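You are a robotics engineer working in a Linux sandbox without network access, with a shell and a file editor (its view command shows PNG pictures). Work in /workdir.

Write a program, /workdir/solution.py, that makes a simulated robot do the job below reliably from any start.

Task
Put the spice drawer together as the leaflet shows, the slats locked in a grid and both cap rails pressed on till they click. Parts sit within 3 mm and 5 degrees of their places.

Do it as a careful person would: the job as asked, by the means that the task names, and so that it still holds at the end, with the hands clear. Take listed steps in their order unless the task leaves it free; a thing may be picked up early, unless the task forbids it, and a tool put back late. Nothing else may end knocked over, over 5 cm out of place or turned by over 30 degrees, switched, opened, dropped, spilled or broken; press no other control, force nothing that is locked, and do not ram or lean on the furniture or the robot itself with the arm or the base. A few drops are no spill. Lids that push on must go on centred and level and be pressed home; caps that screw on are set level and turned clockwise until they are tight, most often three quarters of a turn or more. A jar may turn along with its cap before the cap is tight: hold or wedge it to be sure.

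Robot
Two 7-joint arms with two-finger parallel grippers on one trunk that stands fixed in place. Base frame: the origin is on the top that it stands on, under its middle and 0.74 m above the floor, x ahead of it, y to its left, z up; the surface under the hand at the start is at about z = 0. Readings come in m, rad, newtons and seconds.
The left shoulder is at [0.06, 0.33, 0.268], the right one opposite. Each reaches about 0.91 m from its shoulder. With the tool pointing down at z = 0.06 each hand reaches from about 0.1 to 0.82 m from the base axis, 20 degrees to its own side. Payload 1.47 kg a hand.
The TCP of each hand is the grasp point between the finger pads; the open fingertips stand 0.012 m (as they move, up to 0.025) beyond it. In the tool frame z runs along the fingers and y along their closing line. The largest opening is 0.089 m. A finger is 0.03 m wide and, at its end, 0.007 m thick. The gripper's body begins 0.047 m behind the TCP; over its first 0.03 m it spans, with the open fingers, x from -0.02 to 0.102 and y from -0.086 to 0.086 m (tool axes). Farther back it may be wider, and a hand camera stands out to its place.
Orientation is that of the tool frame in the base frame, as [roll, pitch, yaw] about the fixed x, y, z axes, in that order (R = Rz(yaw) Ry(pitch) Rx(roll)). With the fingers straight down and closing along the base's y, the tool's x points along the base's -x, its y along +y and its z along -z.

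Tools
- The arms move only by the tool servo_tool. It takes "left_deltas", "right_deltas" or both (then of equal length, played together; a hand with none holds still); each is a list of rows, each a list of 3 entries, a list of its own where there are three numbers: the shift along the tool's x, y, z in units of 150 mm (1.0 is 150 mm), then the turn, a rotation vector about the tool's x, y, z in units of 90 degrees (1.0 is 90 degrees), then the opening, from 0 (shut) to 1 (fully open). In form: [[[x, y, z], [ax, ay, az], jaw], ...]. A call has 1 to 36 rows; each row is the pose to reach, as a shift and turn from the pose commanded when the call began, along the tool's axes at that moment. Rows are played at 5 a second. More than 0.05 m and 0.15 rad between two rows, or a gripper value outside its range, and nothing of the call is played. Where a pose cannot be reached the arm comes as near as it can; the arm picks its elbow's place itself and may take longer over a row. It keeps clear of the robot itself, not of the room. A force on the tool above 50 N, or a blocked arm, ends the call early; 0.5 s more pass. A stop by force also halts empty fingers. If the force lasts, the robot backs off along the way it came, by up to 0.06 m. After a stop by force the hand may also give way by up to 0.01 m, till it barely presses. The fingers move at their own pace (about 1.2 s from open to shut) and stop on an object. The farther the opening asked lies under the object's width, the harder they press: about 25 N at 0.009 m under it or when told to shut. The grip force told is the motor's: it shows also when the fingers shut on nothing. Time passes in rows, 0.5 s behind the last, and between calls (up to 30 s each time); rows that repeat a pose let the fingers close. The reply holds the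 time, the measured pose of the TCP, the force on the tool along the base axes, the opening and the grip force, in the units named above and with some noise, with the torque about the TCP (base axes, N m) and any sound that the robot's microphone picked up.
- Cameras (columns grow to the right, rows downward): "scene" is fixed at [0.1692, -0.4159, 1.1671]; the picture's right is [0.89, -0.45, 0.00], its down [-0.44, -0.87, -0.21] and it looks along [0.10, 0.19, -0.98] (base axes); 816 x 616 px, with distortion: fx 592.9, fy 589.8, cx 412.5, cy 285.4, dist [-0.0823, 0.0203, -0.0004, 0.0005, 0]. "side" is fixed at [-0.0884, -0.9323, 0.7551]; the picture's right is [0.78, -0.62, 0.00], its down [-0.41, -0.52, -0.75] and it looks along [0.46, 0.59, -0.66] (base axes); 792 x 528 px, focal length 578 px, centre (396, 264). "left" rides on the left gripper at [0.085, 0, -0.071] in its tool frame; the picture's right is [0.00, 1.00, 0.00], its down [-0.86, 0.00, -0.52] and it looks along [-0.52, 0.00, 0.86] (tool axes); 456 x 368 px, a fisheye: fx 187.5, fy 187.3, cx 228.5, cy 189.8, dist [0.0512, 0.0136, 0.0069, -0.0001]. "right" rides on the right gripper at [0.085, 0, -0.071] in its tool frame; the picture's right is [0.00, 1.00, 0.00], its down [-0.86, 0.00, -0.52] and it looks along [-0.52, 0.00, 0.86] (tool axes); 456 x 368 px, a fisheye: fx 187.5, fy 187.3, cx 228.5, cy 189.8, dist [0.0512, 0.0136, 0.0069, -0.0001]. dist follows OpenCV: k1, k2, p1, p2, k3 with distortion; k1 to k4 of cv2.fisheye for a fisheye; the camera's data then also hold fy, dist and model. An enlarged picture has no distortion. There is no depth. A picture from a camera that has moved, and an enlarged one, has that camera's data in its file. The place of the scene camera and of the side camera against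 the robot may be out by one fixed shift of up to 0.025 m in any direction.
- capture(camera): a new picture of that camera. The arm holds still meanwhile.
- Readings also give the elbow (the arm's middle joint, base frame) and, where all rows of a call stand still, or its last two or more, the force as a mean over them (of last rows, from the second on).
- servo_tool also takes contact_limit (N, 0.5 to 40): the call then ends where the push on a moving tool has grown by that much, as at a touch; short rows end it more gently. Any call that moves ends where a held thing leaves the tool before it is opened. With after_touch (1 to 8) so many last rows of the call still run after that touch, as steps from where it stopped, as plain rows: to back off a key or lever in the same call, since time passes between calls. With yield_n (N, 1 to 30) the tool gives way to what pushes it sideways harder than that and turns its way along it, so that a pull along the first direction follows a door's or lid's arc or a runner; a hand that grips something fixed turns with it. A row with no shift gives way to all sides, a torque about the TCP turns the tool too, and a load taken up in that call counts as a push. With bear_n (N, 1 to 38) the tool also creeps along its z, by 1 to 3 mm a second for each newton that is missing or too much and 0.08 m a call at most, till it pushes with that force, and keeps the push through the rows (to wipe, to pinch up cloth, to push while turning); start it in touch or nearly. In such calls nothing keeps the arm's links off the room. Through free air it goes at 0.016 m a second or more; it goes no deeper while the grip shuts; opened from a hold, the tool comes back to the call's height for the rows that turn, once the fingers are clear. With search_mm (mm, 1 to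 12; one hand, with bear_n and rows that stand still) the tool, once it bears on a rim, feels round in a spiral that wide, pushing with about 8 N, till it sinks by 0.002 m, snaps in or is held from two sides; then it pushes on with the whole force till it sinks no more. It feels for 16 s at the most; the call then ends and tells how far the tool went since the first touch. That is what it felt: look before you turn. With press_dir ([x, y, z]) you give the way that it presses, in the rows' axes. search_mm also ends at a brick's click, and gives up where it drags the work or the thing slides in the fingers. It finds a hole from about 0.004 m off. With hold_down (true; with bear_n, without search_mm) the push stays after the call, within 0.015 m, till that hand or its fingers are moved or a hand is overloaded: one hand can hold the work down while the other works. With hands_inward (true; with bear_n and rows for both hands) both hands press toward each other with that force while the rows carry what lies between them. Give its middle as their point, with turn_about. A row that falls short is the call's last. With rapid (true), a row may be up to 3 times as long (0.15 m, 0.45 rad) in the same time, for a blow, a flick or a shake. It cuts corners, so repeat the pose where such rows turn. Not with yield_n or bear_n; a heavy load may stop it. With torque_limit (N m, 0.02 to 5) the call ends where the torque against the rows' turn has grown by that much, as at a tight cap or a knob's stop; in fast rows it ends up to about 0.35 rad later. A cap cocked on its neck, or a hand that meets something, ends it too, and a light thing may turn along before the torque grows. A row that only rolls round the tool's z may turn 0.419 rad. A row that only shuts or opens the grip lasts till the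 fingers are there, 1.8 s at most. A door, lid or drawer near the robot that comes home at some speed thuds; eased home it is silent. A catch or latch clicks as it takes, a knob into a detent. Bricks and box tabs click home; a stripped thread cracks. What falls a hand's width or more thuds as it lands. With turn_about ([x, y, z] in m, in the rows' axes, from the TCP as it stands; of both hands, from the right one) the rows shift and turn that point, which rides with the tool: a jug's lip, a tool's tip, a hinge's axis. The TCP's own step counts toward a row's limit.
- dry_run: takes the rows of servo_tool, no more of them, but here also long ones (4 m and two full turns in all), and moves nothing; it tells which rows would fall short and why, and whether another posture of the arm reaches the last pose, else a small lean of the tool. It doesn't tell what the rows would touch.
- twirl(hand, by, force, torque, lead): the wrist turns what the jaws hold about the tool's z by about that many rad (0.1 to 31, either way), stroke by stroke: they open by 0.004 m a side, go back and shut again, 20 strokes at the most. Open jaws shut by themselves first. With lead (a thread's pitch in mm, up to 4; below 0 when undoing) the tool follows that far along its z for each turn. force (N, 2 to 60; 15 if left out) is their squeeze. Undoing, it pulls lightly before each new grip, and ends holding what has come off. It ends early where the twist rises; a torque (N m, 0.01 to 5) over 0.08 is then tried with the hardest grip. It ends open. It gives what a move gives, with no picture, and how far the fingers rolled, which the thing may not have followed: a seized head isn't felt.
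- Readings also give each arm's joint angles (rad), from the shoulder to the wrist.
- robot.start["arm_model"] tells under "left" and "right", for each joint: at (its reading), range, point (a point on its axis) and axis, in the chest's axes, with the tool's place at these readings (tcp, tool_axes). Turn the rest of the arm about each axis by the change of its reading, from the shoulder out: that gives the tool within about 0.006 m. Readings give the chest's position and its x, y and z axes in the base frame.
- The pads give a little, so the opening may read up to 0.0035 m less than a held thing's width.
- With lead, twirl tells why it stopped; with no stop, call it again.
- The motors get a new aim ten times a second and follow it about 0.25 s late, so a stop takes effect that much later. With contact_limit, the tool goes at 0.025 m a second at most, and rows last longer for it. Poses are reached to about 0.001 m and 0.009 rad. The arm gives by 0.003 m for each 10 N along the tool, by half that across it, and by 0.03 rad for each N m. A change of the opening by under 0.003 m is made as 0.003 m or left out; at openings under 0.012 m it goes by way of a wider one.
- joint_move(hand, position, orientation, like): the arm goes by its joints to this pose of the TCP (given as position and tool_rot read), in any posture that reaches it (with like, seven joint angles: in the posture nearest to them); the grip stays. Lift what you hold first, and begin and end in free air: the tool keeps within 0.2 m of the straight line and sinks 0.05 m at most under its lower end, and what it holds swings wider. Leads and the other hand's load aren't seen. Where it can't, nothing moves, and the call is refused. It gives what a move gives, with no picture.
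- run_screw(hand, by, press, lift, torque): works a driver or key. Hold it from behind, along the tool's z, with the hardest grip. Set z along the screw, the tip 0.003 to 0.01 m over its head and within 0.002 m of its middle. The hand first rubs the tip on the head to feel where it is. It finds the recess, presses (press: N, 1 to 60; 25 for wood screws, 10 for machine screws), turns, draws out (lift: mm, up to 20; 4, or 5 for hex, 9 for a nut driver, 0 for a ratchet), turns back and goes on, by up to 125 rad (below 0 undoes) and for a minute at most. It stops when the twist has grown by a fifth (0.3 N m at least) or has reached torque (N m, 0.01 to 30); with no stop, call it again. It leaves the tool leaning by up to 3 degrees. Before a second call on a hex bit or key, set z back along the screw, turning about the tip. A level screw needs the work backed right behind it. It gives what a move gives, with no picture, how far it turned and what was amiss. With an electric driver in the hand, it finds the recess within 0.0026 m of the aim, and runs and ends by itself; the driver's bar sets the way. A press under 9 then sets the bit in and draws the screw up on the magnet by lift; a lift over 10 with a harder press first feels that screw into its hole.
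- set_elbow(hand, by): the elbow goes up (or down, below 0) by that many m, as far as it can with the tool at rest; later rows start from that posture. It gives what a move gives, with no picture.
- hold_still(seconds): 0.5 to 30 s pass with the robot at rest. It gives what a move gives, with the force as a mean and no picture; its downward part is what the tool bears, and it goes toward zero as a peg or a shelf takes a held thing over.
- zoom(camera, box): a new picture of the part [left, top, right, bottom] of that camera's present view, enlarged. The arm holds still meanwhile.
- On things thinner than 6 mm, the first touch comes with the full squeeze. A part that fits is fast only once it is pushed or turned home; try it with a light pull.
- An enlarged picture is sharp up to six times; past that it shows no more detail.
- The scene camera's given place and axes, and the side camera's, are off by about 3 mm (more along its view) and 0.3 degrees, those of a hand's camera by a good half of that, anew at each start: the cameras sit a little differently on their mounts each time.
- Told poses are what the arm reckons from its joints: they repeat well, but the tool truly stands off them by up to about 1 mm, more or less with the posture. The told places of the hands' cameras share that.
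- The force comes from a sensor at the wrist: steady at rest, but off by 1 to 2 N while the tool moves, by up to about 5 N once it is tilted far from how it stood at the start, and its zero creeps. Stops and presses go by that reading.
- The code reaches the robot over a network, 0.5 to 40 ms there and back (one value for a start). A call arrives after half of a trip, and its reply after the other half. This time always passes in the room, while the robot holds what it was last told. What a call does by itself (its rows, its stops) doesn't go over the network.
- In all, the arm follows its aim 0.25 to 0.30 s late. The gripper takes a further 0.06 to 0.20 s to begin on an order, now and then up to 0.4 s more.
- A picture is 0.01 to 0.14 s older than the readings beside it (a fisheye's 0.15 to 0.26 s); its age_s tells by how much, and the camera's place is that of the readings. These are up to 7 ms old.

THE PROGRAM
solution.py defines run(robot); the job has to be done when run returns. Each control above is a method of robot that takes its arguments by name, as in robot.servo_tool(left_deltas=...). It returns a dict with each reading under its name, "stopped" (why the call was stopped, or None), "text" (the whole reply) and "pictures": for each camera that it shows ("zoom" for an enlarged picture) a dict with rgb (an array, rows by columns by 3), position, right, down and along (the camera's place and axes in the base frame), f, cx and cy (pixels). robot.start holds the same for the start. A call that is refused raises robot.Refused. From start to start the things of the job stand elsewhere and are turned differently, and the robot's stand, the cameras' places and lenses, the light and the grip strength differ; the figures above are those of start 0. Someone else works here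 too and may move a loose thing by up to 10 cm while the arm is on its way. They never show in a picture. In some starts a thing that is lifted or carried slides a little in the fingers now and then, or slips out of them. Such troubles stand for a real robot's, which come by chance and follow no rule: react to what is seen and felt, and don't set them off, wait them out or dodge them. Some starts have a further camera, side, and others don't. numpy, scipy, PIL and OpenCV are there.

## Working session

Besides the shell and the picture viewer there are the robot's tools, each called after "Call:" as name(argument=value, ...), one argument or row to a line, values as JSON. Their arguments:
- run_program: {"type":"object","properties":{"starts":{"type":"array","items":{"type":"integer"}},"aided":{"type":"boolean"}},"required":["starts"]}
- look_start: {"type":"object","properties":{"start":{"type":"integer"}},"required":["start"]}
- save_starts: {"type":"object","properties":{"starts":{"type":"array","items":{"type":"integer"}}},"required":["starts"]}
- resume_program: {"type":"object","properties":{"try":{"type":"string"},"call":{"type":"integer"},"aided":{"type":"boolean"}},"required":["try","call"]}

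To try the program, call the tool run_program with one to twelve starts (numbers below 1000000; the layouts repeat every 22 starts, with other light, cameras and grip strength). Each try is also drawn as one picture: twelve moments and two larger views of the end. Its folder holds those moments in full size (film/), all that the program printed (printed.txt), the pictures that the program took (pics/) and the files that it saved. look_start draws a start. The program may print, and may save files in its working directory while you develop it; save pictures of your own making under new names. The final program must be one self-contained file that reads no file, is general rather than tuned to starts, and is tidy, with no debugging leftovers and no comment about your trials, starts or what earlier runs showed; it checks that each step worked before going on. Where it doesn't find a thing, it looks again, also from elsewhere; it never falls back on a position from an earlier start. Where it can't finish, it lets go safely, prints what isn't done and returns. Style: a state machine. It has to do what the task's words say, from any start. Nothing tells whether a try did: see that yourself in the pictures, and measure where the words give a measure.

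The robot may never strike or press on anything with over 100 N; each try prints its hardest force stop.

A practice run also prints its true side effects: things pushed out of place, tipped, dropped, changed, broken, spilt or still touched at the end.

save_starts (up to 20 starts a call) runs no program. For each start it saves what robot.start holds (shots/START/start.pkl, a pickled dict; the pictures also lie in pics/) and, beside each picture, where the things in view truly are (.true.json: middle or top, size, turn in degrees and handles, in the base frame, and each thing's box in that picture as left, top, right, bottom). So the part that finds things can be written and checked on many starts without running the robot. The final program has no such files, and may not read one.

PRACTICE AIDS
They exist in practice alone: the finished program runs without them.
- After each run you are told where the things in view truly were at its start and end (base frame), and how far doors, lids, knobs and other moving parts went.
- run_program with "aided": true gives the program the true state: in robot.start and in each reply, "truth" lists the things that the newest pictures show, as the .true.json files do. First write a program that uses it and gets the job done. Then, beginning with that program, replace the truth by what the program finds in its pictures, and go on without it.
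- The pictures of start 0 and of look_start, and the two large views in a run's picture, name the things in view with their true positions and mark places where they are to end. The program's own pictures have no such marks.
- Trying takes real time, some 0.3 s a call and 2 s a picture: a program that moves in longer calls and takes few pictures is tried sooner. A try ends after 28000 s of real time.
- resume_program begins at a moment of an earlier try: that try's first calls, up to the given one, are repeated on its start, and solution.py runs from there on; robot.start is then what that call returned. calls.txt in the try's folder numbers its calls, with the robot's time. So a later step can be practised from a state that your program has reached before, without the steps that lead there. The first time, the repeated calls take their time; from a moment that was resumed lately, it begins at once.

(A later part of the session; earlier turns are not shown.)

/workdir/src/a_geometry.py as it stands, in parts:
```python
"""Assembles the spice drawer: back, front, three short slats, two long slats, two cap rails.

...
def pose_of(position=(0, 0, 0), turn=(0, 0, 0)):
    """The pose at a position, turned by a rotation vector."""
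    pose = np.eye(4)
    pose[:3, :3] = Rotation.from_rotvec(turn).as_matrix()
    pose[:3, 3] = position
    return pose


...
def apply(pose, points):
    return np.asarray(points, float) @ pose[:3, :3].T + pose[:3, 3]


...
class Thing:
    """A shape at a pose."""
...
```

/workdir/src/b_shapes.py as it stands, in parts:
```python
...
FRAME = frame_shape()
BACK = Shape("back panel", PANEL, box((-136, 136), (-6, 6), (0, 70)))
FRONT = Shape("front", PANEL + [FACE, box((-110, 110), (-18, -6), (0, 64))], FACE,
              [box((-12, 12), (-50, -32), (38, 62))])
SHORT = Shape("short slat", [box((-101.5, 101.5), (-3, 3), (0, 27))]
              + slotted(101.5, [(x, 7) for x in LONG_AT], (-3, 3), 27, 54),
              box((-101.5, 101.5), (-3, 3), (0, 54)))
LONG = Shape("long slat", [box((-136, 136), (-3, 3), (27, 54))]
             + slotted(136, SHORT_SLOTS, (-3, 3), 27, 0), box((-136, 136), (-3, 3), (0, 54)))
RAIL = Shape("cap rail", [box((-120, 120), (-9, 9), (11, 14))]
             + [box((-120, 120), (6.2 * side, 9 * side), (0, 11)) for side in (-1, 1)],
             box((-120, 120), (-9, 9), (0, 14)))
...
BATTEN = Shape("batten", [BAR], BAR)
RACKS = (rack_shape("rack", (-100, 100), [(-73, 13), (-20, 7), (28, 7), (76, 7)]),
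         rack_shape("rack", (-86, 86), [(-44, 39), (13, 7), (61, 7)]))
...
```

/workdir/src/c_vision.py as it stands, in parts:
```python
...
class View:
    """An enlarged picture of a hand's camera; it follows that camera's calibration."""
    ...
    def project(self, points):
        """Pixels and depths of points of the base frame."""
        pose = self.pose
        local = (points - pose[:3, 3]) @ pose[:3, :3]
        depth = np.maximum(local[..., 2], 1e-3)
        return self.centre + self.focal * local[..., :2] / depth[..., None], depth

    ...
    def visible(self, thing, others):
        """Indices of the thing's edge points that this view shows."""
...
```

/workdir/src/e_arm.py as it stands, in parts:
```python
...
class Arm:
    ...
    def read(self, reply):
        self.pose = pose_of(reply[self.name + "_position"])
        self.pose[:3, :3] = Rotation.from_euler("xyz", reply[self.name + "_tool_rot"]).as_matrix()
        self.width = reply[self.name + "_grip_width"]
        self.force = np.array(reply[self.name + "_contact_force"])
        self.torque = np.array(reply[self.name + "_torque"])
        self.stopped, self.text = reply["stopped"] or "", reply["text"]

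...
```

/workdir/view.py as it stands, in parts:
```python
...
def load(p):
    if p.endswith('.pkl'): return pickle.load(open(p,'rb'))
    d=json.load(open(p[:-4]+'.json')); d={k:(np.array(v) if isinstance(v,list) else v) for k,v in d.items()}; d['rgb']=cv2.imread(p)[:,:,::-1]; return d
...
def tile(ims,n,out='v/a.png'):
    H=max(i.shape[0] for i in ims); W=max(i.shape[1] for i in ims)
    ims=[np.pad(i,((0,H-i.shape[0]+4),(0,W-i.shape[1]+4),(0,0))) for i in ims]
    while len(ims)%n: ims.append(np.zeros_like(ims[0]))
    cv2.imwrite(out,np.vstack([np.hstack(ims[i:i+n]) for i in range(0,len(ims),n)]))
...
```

```bash
cd /workdir && cat view.py lib.py aided.py kin.py; ls runs/012_start0 runs/012_start0/pics | head -60; cat runs/012_start0/printed.txt
```

```text
import pickle, numpy as np, cv2, sys, json
def load(p):
    if p.endswith('.pkl'): return pickle.load(open(p,'rb'))
    d=json.load(open(p[:-4]+'.json')); d={k:(np.array(v) if isinstance(v,list) else v) for k,v in d.items()}; d['rgb']=cv2.imread(p)[:,:,::-1]; return d
def proj(pic,P):
    d=np.asarray(P)-pic['position']
    x,y,z=d@pic['right'],d@pic['down'],d@pic['along']
    if pic.get('model')=='fisheye':
        th=np.arctan2(np.hypot(x,y),z); k=pic['dist']; r=th*(1+k[0]*th**2+k[1]*th**4+k[2]*th**6+k[3]*th**8)/np.maximum(np.hypot(x,y),1e-9); a,b=x*r,y*r
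    else:
        a,b=x/z,y/z
        if pic.get('model')=='radial':
            k=pic['dist']; r2=a*a+b*b; g=1+k[0]*r2+k[1]*r2*r2+k[4]*r2**3
            a,b=a*g+2*k[2]*a*b+k[3]*(r2+2*a*a), b*g+k[2]*(r2+2*b*b)+2*k[3]*a*b
    return np.stack([pic['cx']+pic['f']*a,pic['cy']+pic.get('fy',pic['f'])*b],-1)
def ortho(pic,o,ex,ey,ur,vr,res=0.0001,grid=0.01,gain=1.0):
    u=np.arange(ur[0],ur[1],res); v=np.arange(vr[1],vr[0],-res)
    P=np.array(o)+u[None,:,None]*np.array(ex)+v[:,None,None]*np.array(ey)
    m=proj(pic,P).astype(np.float32)-0.5
    im=cv2.remap(np.ascontiguousarray(pic['rgb'][:,:,::-1]),m[...,0],m[...,1],cv2.INTER_CUBIC)
    if gain!=1: im=(255*(im/255.)**(1/gain)).astype(np.uint8)
    if grid:
        for g in np.arange(np.ceil(ur[0]/grid),ur[1]/grid)*grid:
            c=int(round((g-ur[0])/res)); im[::6,c:c+1]=(255,255,0); cv2.putText(im,f'{g*1000:.0f}',(c+2,12),0,0.4,(0,255,0),1)
        for g in np.arange(np.ceil(vr[0]/grid),vr[1]/grid)*grid:
            c=int(round((vr[1]-g)/res)); im[c:c+1,::6]=(255,255,0); cv2.putText(im,f'{g*1000:.0f}',(2,c-2),0,0.4,(0,255,0),1)
    return im
def tile(ims,n,out='v/a.png'):
    H=max(i.shape[0] for i in ims); W=max(i.shape[1] for i in ims)
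    ims=[np.pad(i,((0,H-i.shape[0]+4),(0,W-i.shape[1]+4),(0,0))) for i in ims]
    while len(ims)%n: ims.append(np.zeros_like(ims[0]))
    cv2.imwrite(out,np.vstack([np.hstack(ims[i:i+n]) for i in range(0,len(ims),n)]))
def raw(p,gain=1.0,s=1):
    im=np.ascontiguousarray(load(p)['rgb'][:,:,::-1])
    if gain!=1: im=(255*(im/255.)**(1/gain)).astype(np.uint8)
    if s!=1: im=cv2.resize(im,None,fx=s,fy=s,interpolation=cv2.INTER_CUBIC)
    cv2.putText(im,p.split('/')[-1],(2,14),0,0.5,(0,255,0),1); return im
import pickle
import numpy as np, cv2
from scipy.spatial.transform import Rotation as Rot
PI = np.pi
def rz(a): return Rot.from_euler('z', a).as_matrix()
def down(yaw=0.0, tilt=0.0, roll=0.0):
    return rz(yaw) @ Rot.from_euler('y', -tilt).as_matrix() @ Rot.from_euler('x', roll).as_matrix() @ np.diag([-1.0, 1.0, -1.0])

class Arm:
    def __init__(s, robot, name):
        s.robot, s.name = robot, name
        s.read(robot.start)
        s.jaw = min(1, s.width/0.089)
    def read(s, r):
        s.r = r
        n = s.name
        s.p = np.array(r[n+'_position'], float)
        s.R = Rot.from_euler('xyz', r[n+'_tool_rot']).as_matrix()
        s.width = r[n+'_grip_width']; s.F = np.array(r[n+'_contact_force']); s.T = np.array(r[n+'_torque']); s.q = np.array(r[n+'_joint angles'])
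    @property
    def yaw(s):
        return (np.arctan2(-s.R[0,1], s.R[1,1]) + 0.5) % (2*PI) - 0.5
    def rows(s, path):
        return [[list(s.R.T @ (p - s.p) / 0.15), list(Rot.from_matrix(s.R.T @ R).as_rotvec() / (PI/2)), float(j)] for p, R, j in path]
    def play(s, path, **kw):
        for i in range(0, len(path), 36):
            part = path[i:i+36]
            r = s.robot.servo_tool(**{s.name+'_deltas': s.rows(part)}, **kw)
            s.read(r); s.jaw = part[-1][2]
            if r['stopped']: break
        return r
    def move(s, p=None, yaw=None, tilt=0.0, roll=0.0, jaw=None, step=0.04, hold=1, **kw):
        p = s.p if p is None else np.array(p, float)
        y0 = s.yaw
        yaw = y0 if yaw is None else yaw
        jaw = s.jaw if jaw is None else jaw
        r0 = Rot.from_matrix(down(y0).T @ s.R).as_rotvec(); r1 = Rot.from_matrix(down(yaw).T @ down(yaw, tilt, roll)).as_rotvec()
        n = max(1, int(np.ceil(max(np.linalg.norm(p - s.p)/step, np.hypot(np.linalg.norm(r1-r0), yaw-y0)/0.14))))
        path = [(s.p + (p - s.p)*k/n, down(y0+(yaw-y0)*k/n) @ Rot.from_rotvec(r0+(r1-r0)*k/n).as_matrix(), jaw) for k in range(1, n+1)]
        path += [path[-1]]*hold
        return s.play(path, **kw)
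    def say(s, tag=''):
        e = Rot.from_matrix(s.R).as_euler('xyz')
        print(tag, s.name, 'p', s.p, 'rot', np.round(e,3), 'w', s.width, 'F', s.F, 'T', s.T, 'q', s.q, s.r['stopped'] or '', [l for l in s.r['text'].split('\n') if not l.startswith(('left','right','chest','time'))], flush=True)

CAM_P = np.array([0.085, 0, -0.071])
CAM_R = np.array([[0, 1, 0], [-0.855, 0, -0.519], [-0.519, 0, 0.855]]).T
def fish(arm, P):
    C = arm.p + arm.R @ CAM_P
    d = (arm.R @ CAM_R).T @ (np.array(P) - C)
    th = np.arctan2(np.hypot(d[0], d[1]), d[2]); ph = np.arctan2(d[1], d[0])
    r = 187.5*th*(1+0.0512*th**2+0.0136*th**4+0.0069*th**6)
    return 228.5 + r*np.cos(ph), 189.8 + r*np.sin(ph)
def peek(arm, P, half=40, tag=''):
    u, v = fish(arm, P)
    u = np.clip(u, half, 456-half); v = np.clip(v, half, 368-half)
    r = arm.robot.zoom(camera=arm.name, box=[int(u-half), int(v-half), int(u+half), int(v+half)])
    pic = r['pictures']['zoom']
    if tag:
        pickle.dump(pic, open(tag+'.pkl', 'wb'))
    return pic
def cam_at(arm, C, yaw=0.0, tilt=0.0):
    R = down(yaw, tilt)
    p = np.array(C) - R @ CAM_P
    r = arm.move(p, yaw, tilt, hold=2)
    err = arm.p - p
    print(arm.name, 'at', arm.p, 'err', np.round(err, 4), r['stopped'], arm.q)
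    assert np.linalg.norm(err) < 0.01
    return r

def settle(a, p, yaw, n=2):
    for i in range(n):
        e = np.linalg.norm(a.p - p); r = np.linalg.norm(Rot.from_matrix(a.R.T @ down(yaw)).as_rotvec())
        if e < 0.0005 and r < 0.004: break
        a.move(p, yaw, hold=2)
def truth(robot, a, name):
    r = robot.capture(camera=a.name)
    return [t for t in r['truth'] if name in t['name']]
def lost(a): return a.width < 0.003 or 'left the tool' in (a.r['stopped'] or '')
def near(ts, p): return min(ts, key=lambda t: np.linalg.norm(np.array(t['centre'][:2])-p[:2])) if ts else None
def brief(t): return t and (t['centre'], t['yaw'], t['tilt'], t['foot_top_z'])
T0=[]
def transfer(robot, a, name, src, top, yaw0, dst, top1, yaw1, h, gap=0.032, up=0.0):
    src0=src
    def dropped(tag):
        p = a.p.copy()
        a.move([p[0], p[1], 0.25], a.yaw)
        print('DROP', name, tag, 'at', p, 't', a.r['time_s'], [brief(t) for t in truth(robot, a, name) if t['centre'][2] not in (0.035,) and t['centre'] not in [u['centre'] for u in T0 if u['centre'][1]!=src0[1]]])
    Z = (0.10 if name in ('back','front') else 0.118) + h + up
    a.move([*src, 0.2], yaw0, jaw=gap/0.089)
    a.move([*src, top+up+0.035], yaw0)
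    if 'rail' in name:
        t = near(truth(robot, a, name), a.p)
        if np.linalg.norm(np.array(t['centre'][:2])-src) > 0.003: print('MOVED', src, brief(t))
        src = np.array(t['centre'][:2]); yaw0 = (np.radians(t['yaw']+90) - PI/2) % PI + PI/2
        a.move([*src, top+up+0.035], yaw0)
    a.move([*src, top+up], yaw0, step=0.01, contact_limit=8)
    if a.r['stopped']: print('blocked',name,a.p)
    a.move(None, yaw0, jaw=0.0, hold=0)
    if lost(a): return dropped('shut')
    t = near(truth(robot, a, name), a.p); o0 = a.R.T @ (t['centre'] - a.p)
    a.move([*src, Z], yaw0, step=0.015)
    if lost(a): return dropped('lift')
    a.move([*dst, Z], yaw1, step=0.03)
    if lost(a): return dropped('carry')
    settle(a, np.array([*dst, Z]), yaw1)
    if lost(a): return dropped('hover')
    t = near(truth(robot, a, name), a.p); o1 = a.R.T @ (t['centre'] - a.p)
    if np.linalg.norm(o1-o0) > 0.0018 or t['tilt'] > 1: print('SLID', name, np.round(o1-o0, 4), brief(t))
    if 'rail' in name:
        a.move([*dst, 0.09+up-0.003], yaw1, step=0.004, contact_limit=25)
    else:
        a.move([*dst, top1+up-0.003], yaw1, step=0.005, contact_limit=8)
    if lost(a): return dropped('insert')
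    if abs(a.p[2]-top1-up) > 0.005: print('high',name,a.p)
    a.move(None, yaw1, jaw=gap/0.089, hold=0)
    a.move([*dst, 0.2], yaw1, step=0.02)
def run(robot):
    L, R = Arm(robot,'left'), Arm(robot,'right')
    T = robot.start['truth']
    get = lambda n: sorted([t for t in T if n in t['name']], key=lambda t: t['centre'][1])
    R.move([0.3,-0.6,0.3], PI)
    L.move([0.35,0.1,0.3], PI)
    T = robot.capture(camera='left')['truth']; 
    T = T + [t for t in robot.capture(camera='right')['truth'] if t['centre'] not in [u['centre'] for u in T]]
    T0.extend(T)
    parkL = lambda: L.move([0.35,0.3,0.25], PI)
    parkR = lambda: R.move([0.35,-0.55,0.25], PI)
    b = get('back')[0]
    transfer(robot, L, 'back', b['centre'][:2], 0.075, PI, [0.42,-0.18], 0.078, PI/2, 0.07, 0.036, -0.01); parkL()
    f = get('front')[0]
    transfer(robot, R, 'front', [f['centre'][0], f['centre'][1]-0.003], f['centre'][2]+0.05, PI, [0.185,-0.18], 0.108, PI/2, 0.1, 0.034, 0.0); parkR()
    for t, y in zip(get('short'), (-0.0675, 0, 0.0675)):
        transfer(robot, L, 'short', t['centre'][:2], 0.059, PI, [0.315,-0.18+y], 0.062, PI, 0.054, 0.03, -0.008)
    parkL()
    for t, x in zip(get('long')[::-1], (0.0335, -0.0335)):
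        transfer(robot, R, 'long', [t['centre'][0]+0.034, t['centre'][1]], 0.059, PI, [0.315+x,-0.18-0.034], 0.062, PI/2, 0.054, 0.03, -0.004)
    parkR()
    for t, a, y in zip(get('rail'), (R, L), (-0.138, 0.138)):
        yaw = np.radians(t['yaw']+90); yaw = (yaw - PI/2) % PI + PI/2
        transfer(robot, a, 'rail', np.array(t['centre'][:2]), 0.014, yaw, [0.315,-0.18+y], 0.093, PI, 0.014, 0.04, 0.013)
        parkL() if a is L else parkR()
import pickle, numpy as np
from scipy.spatial.transform import Rotation as Rot
from scipy.optimize import least_squares
from lib import down
S=pickle.load(open('shots/0/start.pkl','rb'))
def fk(hand,q,pts=False):
    m=S['arm_model'][hand]; R=np.eye(3); t=np.zeros(3); P=[]
    for a,p,d in zip(m['axis'],m['point'],np.array(q)-m['at']):
        a=np.array(a)/np.linalg.norm(a); r=Rot.from_rotvec(a*d).as_matrix(); p=np.array(p)
        P.append(R@p+t+[0,0,0.268])
        t=t+R@(p-r@p); R=R@r
    out=R@m['tcp']+t+[0,0,0.268], R@np.array(m['tool_axes']).T
    return out+(np.array(P),) if pts else out
def ik(hand,p,R,q0,w=0.0005):
    rg=np.array(S['arm_model'][hand]['range'])
    def f(q):
        a,b=fk(hand,q); return np.r_[a-p,0.3*Rot.from_matrix(b@R.T).as_rotvec(),w*(q[2]-q0[2])]
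    s=least_squares(f,np.clip(q0,rg[:,0]+.01,rg[:,1]-.01),bounds=(rg[:,0],rg[:,1]))
    return s.x,np.linalg.norm(s.fun[:6])
if __name__=='__main__':
    np.set_printoptions(precision=3,suppress=True,linewidth=150)
    print(fk('right',[-0.134,-0.855,0.04,2.658,0.031,1.339,-0.113]))
    print(fk('right',[-0.244,-1.89,0.166,3.163,0.234,1.571,-0.236]))
    for z in (0.08,0.1,0.13,0.16,0.19,0.22,0.26):
        for p in ([0.2,-0.18,z],[0.315,-0.32,z],[0.26,-0.33,z]):
            q,e=ik('right',np.array(p),down(np.pi/2),np.array([0.5,-0.8,0,2.7,0,1.3,2.])); print(p,q,round(e,4))
    for p in ([0.33,-0.48,0.1],[0.33,-0.385,0.06],[0.315,-0.32,0.1],[0.2,-0.18,0.1]):
        q,e=ik('left',np.array(p),down(np.pi),np.array([1,0.8,0,1,0,1.3,1.])); print('L',p,q,round(e,4))
runs/012_start0:
calls.txt
data.pkl
film
film.png
pics
printed.txt
solution.py

runs/012_start0/pics:
000_left.json
000_left.png
000_right.json
000_right.png
000_scene.json
000_scene.png
000_side.json
000_side.png
008_zoom.json
008_zoom.png
009_zoom.json
009_zoom.png
012_zoom.json
012_zoom.png
013_zoom.json
013_zoom.png
015_zoom.json
015_zoom.png
016_zoom.json
016_zoom.png
019_zoom.json
019_zoom.png
020_zoom.json
020_zoom.png
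022_zoom.json
022_zoom.png
025_zoom.json
025_zoom.png
027_zoom.json
027_zoom.png
031_zoom.json
031_zoom.png
037_zoom.json
037_zoom.png
038_zoom.json
038_zoom.png
040_zoom.json
040_zoom.png
041_zoom.json
041_zoom.png
043_zoom.json
043_zoom.png
044_zoom.json
044_zoom.png
047_zoom.json
047_zoom.png
048_zoom.json
048_zoom.png
050_zoom.json
050_zoom.png
ght_torque: [-0.02, 0.04, 0.01]
right_grip_width: 0.0889
right_grasp_force: 0.0
right_joint angles: [-0.443, -0.728, -0.014, 2.363, -0.007, 1.501, -0.452]
right_elbow: [-0.0811, -0.2639, 0.5221]
chest position: [0.0, -0.0, 0.268]
chest axes: [[1.0, 0.0001, 0.0], [-0.0001, 1.0, 0.0], [0.0, 0.0, 1.0]]
```

View /workdir/start0/pics/000_scene.png

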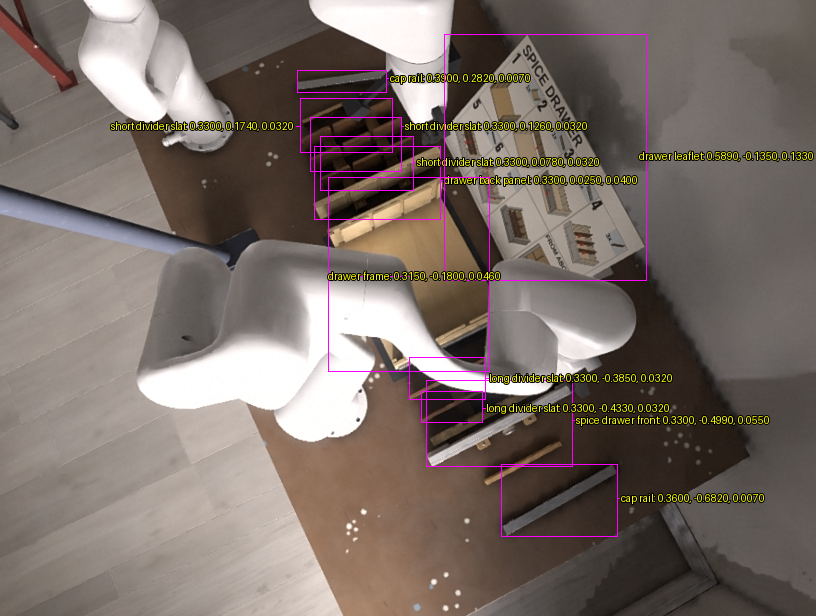

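```bash
cd /workdir && cat > build.sh <<'EOF'
#!/bin/bash
# build.sh [extra files]: concatenates the sources into solution.py
cd /workdir
cat src/*.py "$@" > solution.py
EOF
chmod +x build.sh
cat > t1.py <<'EOF'
import pickle, numpy as np, cv2, sys
from view import tile
D=pickle.load(open(f'runs/012_start{sys.argv[1]}/data.pkl','rb'))
ims=[]
for i,d in enumerate(D):
    im=np.ascontiguousarray(d['rgb'][:,:,::-1]).copy()
    print(i,d['tag'],d['arm'],im.shape,round(d['focal']),d['centre'],np.round(d['told'][:3,3],3))
    cv2.putText(im,str(i),(2,14),0,0.5,(0,255,0),1)
    ims.append(im)
sel=[int(a) for a in sys.argv[2:]]
tile([ims[i] for i in sel],4)
EOF
python t1.py 0 0 1 2 3 4 5 6 7 8 9 10 11
```

```text
0 survey left (456, 456, 3) 192 [ 43.2 411.5] [0.355 0.36  0.401]
1 survey left (456, 456, 3) 195 [416.8 416.8] [0.355 0.36  0.401]
2 survey left (456, 456, 3) 318 [ 69.6 401.6] [0.445 0.2   0.401]
3 survey left (456, 456, 3) 317 [388.5 401.6] [0.445 0.2   0.401]
4 survey left (456, 456, 3) 192 [ 43.2 411.5] [0.355 0.04  0.4  ]
5 survey left (456, 456, 3) 194 [415.4 415.4] [0.355 0.04  0.4  ]
6 survey left (456, 456, 3) 318 [ 69.6 401.6] [ 0.445 -0.12   0.4  ]
7 survey left (456, 456, 3) 316 [390.  401.8] [ 0.445 -0.12   0.4  ]
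8 calib left (456, 456, 3) 264 [228.6 337.4] [ 0.315 -0.264  0.31 ]
9 calib left (456, 456, 3) 243 [229.6 309.1] [ 0.4   -0.179  0.311]
10 calib left (456, 456, 3) 265 [229.8 338.9] [ 0.315 -0.094  0.311]
11 calib left (456, 456, 3) 208 [199.7 339.6] [ 0.234 -0.206  0.31 ]
12 survey right (456, 456, 3) 193 [ 41.9 412.8] [ 0.354 -0.68   0.4  ]
13 survey right (456, 456, 3) 194 [415.4 415.4] [ 0.354 -0.68   0.4  ]
14 survey right (456, 456, 3) 321 [ 68.7 401.1] [ 0.445 -0.54   0.401]
15 survey right (456, 456, 3) 317 [388.5 401.6] [ 0.445 -0.54   0.401]
16 survey right (456, 456, 3) 193 [ 41.9 412.8] [ 0.355 -0.4    0.4  ]
17 survey right (456, 456, 3) 193 [414.1 414.1] [ 0.355 -0.4    0.4  ]
18 survey right (456, 456, 3) 318 [ 68.5 401.6] [ 0.445 -0.26   0.401]
19 survey right (456, 456, 3) 317 [388.5 401.6] [ 0.445 -0.26   0.401]
20 calib right (456, 456, 3) 266 [227.3 336.6] [ 0.315 -0.265  0.311]
21 calib right (456, 456, 3) 241 [230.8 310. ] [ 0.4  -0.18  0.31]
22 calib right (456, 456, 3) 264 [231.2 337.8] [ 0.315 -0.094  0.31 ]
23 calib right (456, 456, 3) 209 [257.2 338.8] [ 0.234 -0.154  0.31 ]
```

View /workdir/v/a.png

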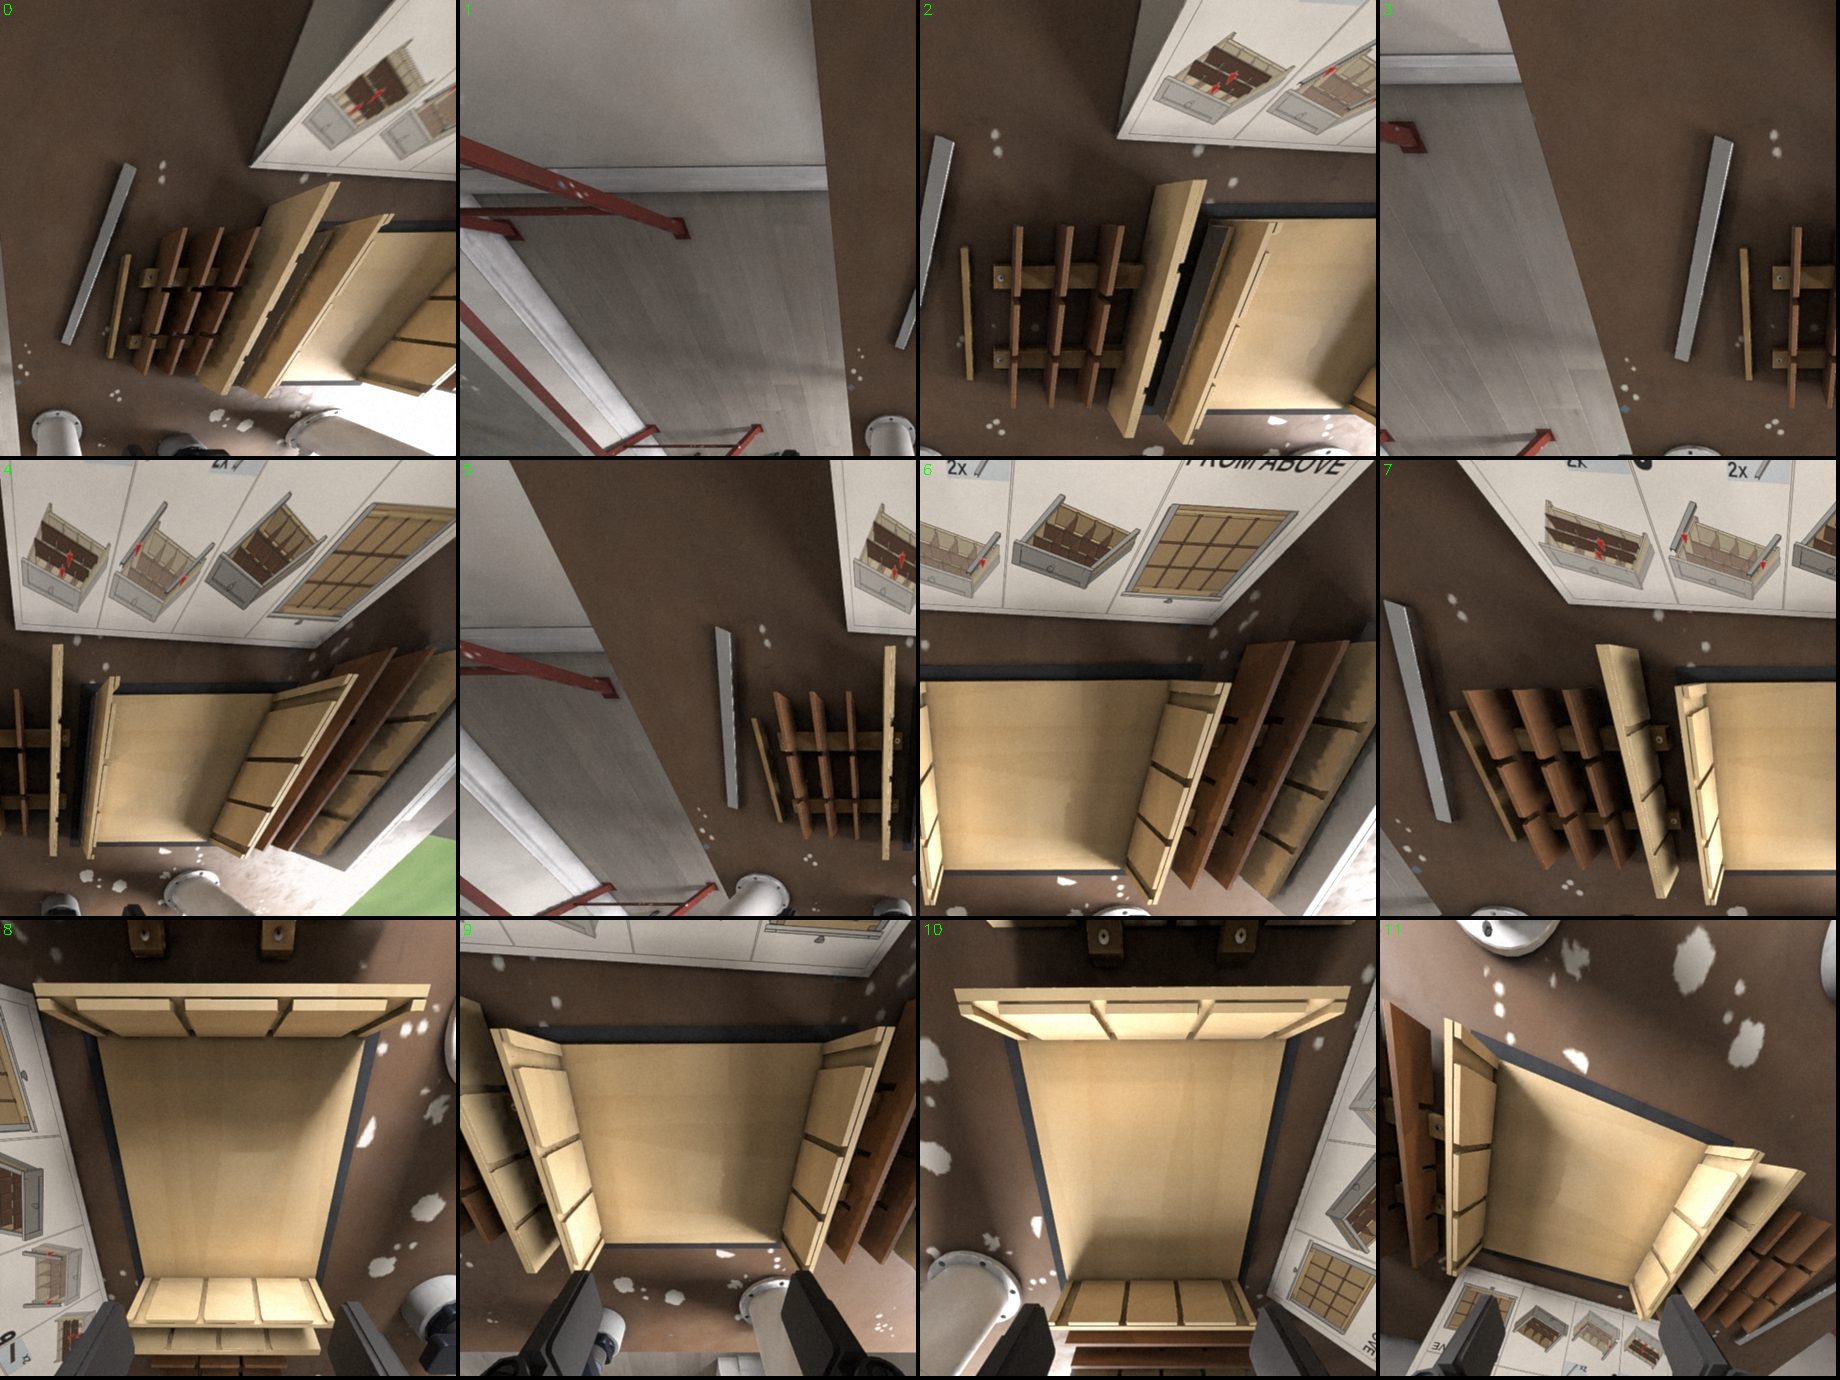

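```bash
cd /workdir && ls shots/0 shots/0/pics; cat shots/0/pics/000_scene.true.json | head -60
cat > dev.py <<'EOF'
"""dev harness: loads src/*.py into this module"""
import glob, pickle, sys, time, json, os
exec(compile(''.join(open(f).read() for f in sorted(glob.glob('/workdir/src/*.py'))), '/workdir/_all.py', 'exec'))
open('/workdir/_all.py','w').write(''.join(open(f).read() for f in sorted(glob.glob('/workdir/src/*.py'))))
from view import tile
np.set_printoptions(precision=4, suppress=True, linewidth=170)
class FakeArm:
    def __init__(s, name): s.name=name; s.mount=np.eye(4)
def mkview(d, arms):
    v=View.__new__(View); v.arm=arms[d['arm']]; v.told=d['told']; v.focal=d['focal']; v.centre=d['centre']; v.rgb=d['rgb']
    v.image=np.log(d['rgb'].astype(np.float32)+20); v.size=np.array(v.image.shape[1::-1]); v.gripper=d['gripper']; v.tag=d.get('tag'); return v
def loadviews(path):
    arms={n:FakeArm(n) for n in ('left','right')}
    return [mkview(d,arms) for d in pickle.load(open(path,'rb'))], arms
def draw(v, things, others=(), s=2, gain=1.4, label='', crop=None):
    im=np.clip(np.exp(v.image)-20,0,255)[:,:,::-1]
    im=(255*(im/255.)**(1/gain)).astype(np.uint8)
    im=cv2.resize(im,None,fx=s,fy=s,interpolation=cv2.INTER_CUBIC)
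    cols=[(0,255,0),(255,255,0),(0,0,255),(255,0,255),(0,255,255),(255,128,0)]
    for k,t in enumerate(things):
        idx=v.visible(t,[o for o in list(things)+list(others) if o is not t])
        px=(v.project(apply(t.pose,t.shape.points[idx]))[0]+0.5)*s-0.5
        for p in px: cv2.circle(im,(int(p[0]*16),int(p[1]*16)),10,cols[k%6],-1,cv2.LINE_AA,4)
    cv2.putText(im,label,(2,14),0,0.5,(0,255,0),1)
    if crop is not None: im=im[crop[1]*s:crop[3]*s,crop[0]*s:crop[2]*s]
    return im
def upright(x,y,z,yaw): return pose_of((x,y,z),(0,0,np.radians(yaw)))
def true_things(start):
    T={}
    for f in glob.glob(f'/workdir/shots/{start%22}/pics/*.true.json'):
        j=json.load(open(f)); j=j if isinstance(j,list) else j.get('things')
        for t in j: T[(t['name'],tuple(t['centre']))]=t
    return list(T.values())
def thing_from_truth(t):
    n=t['name']; c=np.array(t['centre']); yaw=t['yaw']
    sh={'drawer frame':FRAME,'drawer back panel':BACK,'spice drawer front':FRONT,'short divider slat':SHORT,'long divider slat':LONG,'cap rail':RAIL}.get(n)
    if sh is None: return None
    return sh,c,yaw
def show(p): return '(%.1f %.1f %.1f | %.2f %.2f %.2f)'%(*(p[:3,3]*1000),*Rotation.from_matrix(p[:3,:3]).as_euler('xyz',degrees=True))
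EOF
python -c "
from dev import *
for t in true_things(0): print({k:v for k,v in t.items() if k not in ('box',)})
"
```

```text
shots/0:
pics
start.pkl

shots/0/pics:
000_left.json
000_left.png
000_left.true.json
000_right.json
000_right.png
000_right.true.json
000_scene.json
000_scene.png
000_scene.true.json
000_side.json
000_side.png
000_side.true.json
{"time_s": 0.0, "things": [{"name": "drawer back panel", "centre": [0.33, 0.025, 0.04], "size": [0.272, 0.012, 0.07], "yaw": -180.0, "tilt": 0, "foot_top_z": [0.005, 0.075], "box": [314, 146, 440, 219]}, {"name": "spice drawer front", "centre": [0.33, -0.499, 0.055], "size": [0.31, 0.056, 0.1], "yaw": 0.0, "tilt": 0, "foot_top_z": [0.005, 0.105], "box": [426, 380, 572, 466]}, {"name": "short divider slat", "centre": [0.33, 0.078, 0.032], "size": [0.203, 0.006, 0.054], "yaw": 0.0, "tilt": 0, "foot_top_z": [0.005, 0.059], "box": [320, 136, 413, 190]}, {"name": "short divider slat", "centre": [0.33, 0.126, 0.032], "size": [0.203, 0.006, 0.054], "yaw": 0.0, "tilt": 0, "foot_top_z": [0.005, 0.059], "box": [310, 117, 401, 171]}, {"name": "short divider slat", "centre": [0.33, 0.174, 0.032], "size": [0.203, 0.006, 0.054], "yaw": 0.0, "tilt": 0, "foot_top_z": [0.005, 0.059], "box": [300, 98, 392, 152]}, {"name": "long divider slat", "centre": [0.33, -0.385, 0.032], "size": [0.272, 0.006, 0.054], "yaw": 0.0, "tilt": 0, "foot_top_z": [0.005, 0.059], "box": [409, 357, 485, 399]}, {"name": "long divider slat", "centre": [0.33, -0.433, 0.032], "size": [0.272, 0.006, 0.054], "yaw": 0.0, "tilt": 0, "foot_top_z": [0.005, 0.059], "box": [421, 391, 482, 422]}, {"name": "cap rail", "centre": [0.39, 0.282, 0.007], "size": [0.018, 0.24, 0.014], "yaw": -108.0, "tilt": 0, "foot_top_z": [0.0, 0.014], "box": [297, 70, 386, 92]}, {"name": "cap rail",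 "centre": [0.36, -0.682, 0.007], "size": [0.018, 0.24, 0.014], "yaw": 91.0, "tilt": 0, "foot_top_z": [0.0, 0.014], "box": [501, 464, 617, 536]}, {"name": "drawer leaflet", "centre": [0.589, -0.135, 0.133], "size": [0.42, 0.193, 0.265], "yaw": -93.0, "tilt": 0, "foot_top_z": [0.0, 0.265], "box": [444, 34, 646, 280]}, {"name": "drawer frame", "centre": [0.315, -0.18, 0.046], "size": [0.3, 0.24, 0.088], "yaw": -90.0, "tilt": 0, "foot_top_z": [0.002, 0.09], "box": [328, 177, 489, 371]}]}{'name': 'drawer back panel', 'centre': [0.33, 0.025, 0.04], 'size': [0.272, 0.012, 0.07], 'yaw': -180.0, 'tilt': 0, 'foot_top_z': [0.005, 0.075]}
{'name': 'spice drawer front', 'centre': [0.33, -0.499, 0.055], 'size': [0.31, 0.056, 0.1], 'yaw': 0.0, 'tilt': 0, 'foot_top_z': [0.005, 0.105]}
{'name': 'short divider slat', 'centre': [0.33, 0.078, 0.032], 'size': [0.203, 0.006, 0.054], 'yaw': 0.0, 'tilt': 0, 'foot_top_z': [0.005, 0.059]}
{'name': 'short divider slat', 'centre': [0.33, 0.126, 0.032], 'size': [0.203, 0.006, 0.054], 'yaw': 0.0, 'tilt': 0, 'foot_top_z': [0.005, 0.059]}
{'name': 'short divider slat', 'centre': [0.33, 0.174, 0.032], 'size': [0.203, 0.006, 0.054], 'yaw': 0.0, 'tilt': 0, 'foot_top_z': [0.005, 0.059]}
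{'name': 'long divider slat', 'centre': [0.33, -0.385, 0.032], 'size': [0.272, 0.006, 0.054], 'yaw': 0.0, 'tilt': 0, 'foot_top_z': [0.005, 0.059]}
{'name': 'long divider slat', 'centre': [0.33, -0.433, 0.032], 'size': [0.272, 0.006, 0.054], 'yaw': 0.0, 'tilt': 0, 'foot_top_z': [0.005, 0.059]}
{'name': 'cap rail', 'centre': [0.39, 0.282, 0.007], 'size': [0.018, 0.24, 0.014], 'yaw': -108.0, 'tilt': 0, 'foot_top_z': [0.0, 0.014]}
{'name': 'cap rail', 'centre': [0.36, -0.682, 0.007], 'size': [0.018, 0.24, 0.014], 'yaw': 91.0, 'tilt': 0, 'foot_top_z': [0.0, 0.014]}
{'name': 'drawer leaflet', 'centre': [0.589, -0.135, 0.133], 'size': [0.42, 0.193, 0.265], 'yaw': -93.0, 'tilt': 0, 'foot_top_z': [0.0, 0.265]}
{'name': 'drawer frame', 'centre': [0.315, -0.18, 0.046], 'size': [0.3, 0.24, 0.088], 'yaw': -90.0, 'tilt': 0, 'foot_top_z': [0.002, 0.09]}
```

```bash
cd /workdir && cat >> dev.py <<'EOF'
def scene_of(start):
    out=[]
    for t in true_things(start):
        r=thing_from_truth(t)
        if r is None: continue
        sh,c,yaw=r
        if sh in (FRAME,RAIL): yaw+=90
        p=upright(*c,yaw)@pose_of(-sh.middle)
        out.append(Thing(sh,p))
    out+= [Thing(BATTEN,upright(0.33,0.229,0,0)),Thing(BATTEN,upright(0.33,-0.588,0,0)),Thing(RACKS[0],upright(0.33,0.098,0,90)),Thing(RACKS[1],upright(0.33,-0.446,0,90))]
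    return out
EOF
cat > t2.py <<'EOF'
from dev import *
s=int(sys.argv[1]); V,arms=loadviews(f'runs/012_start{s}/data.pkl'); S=scene_of(s)
tile([draw(V[int(i)],S,label=i) for i in sys.argv[2:]],2)
EOF
python t2.py 0 2 9 14 8
```

```text
(no output)
```

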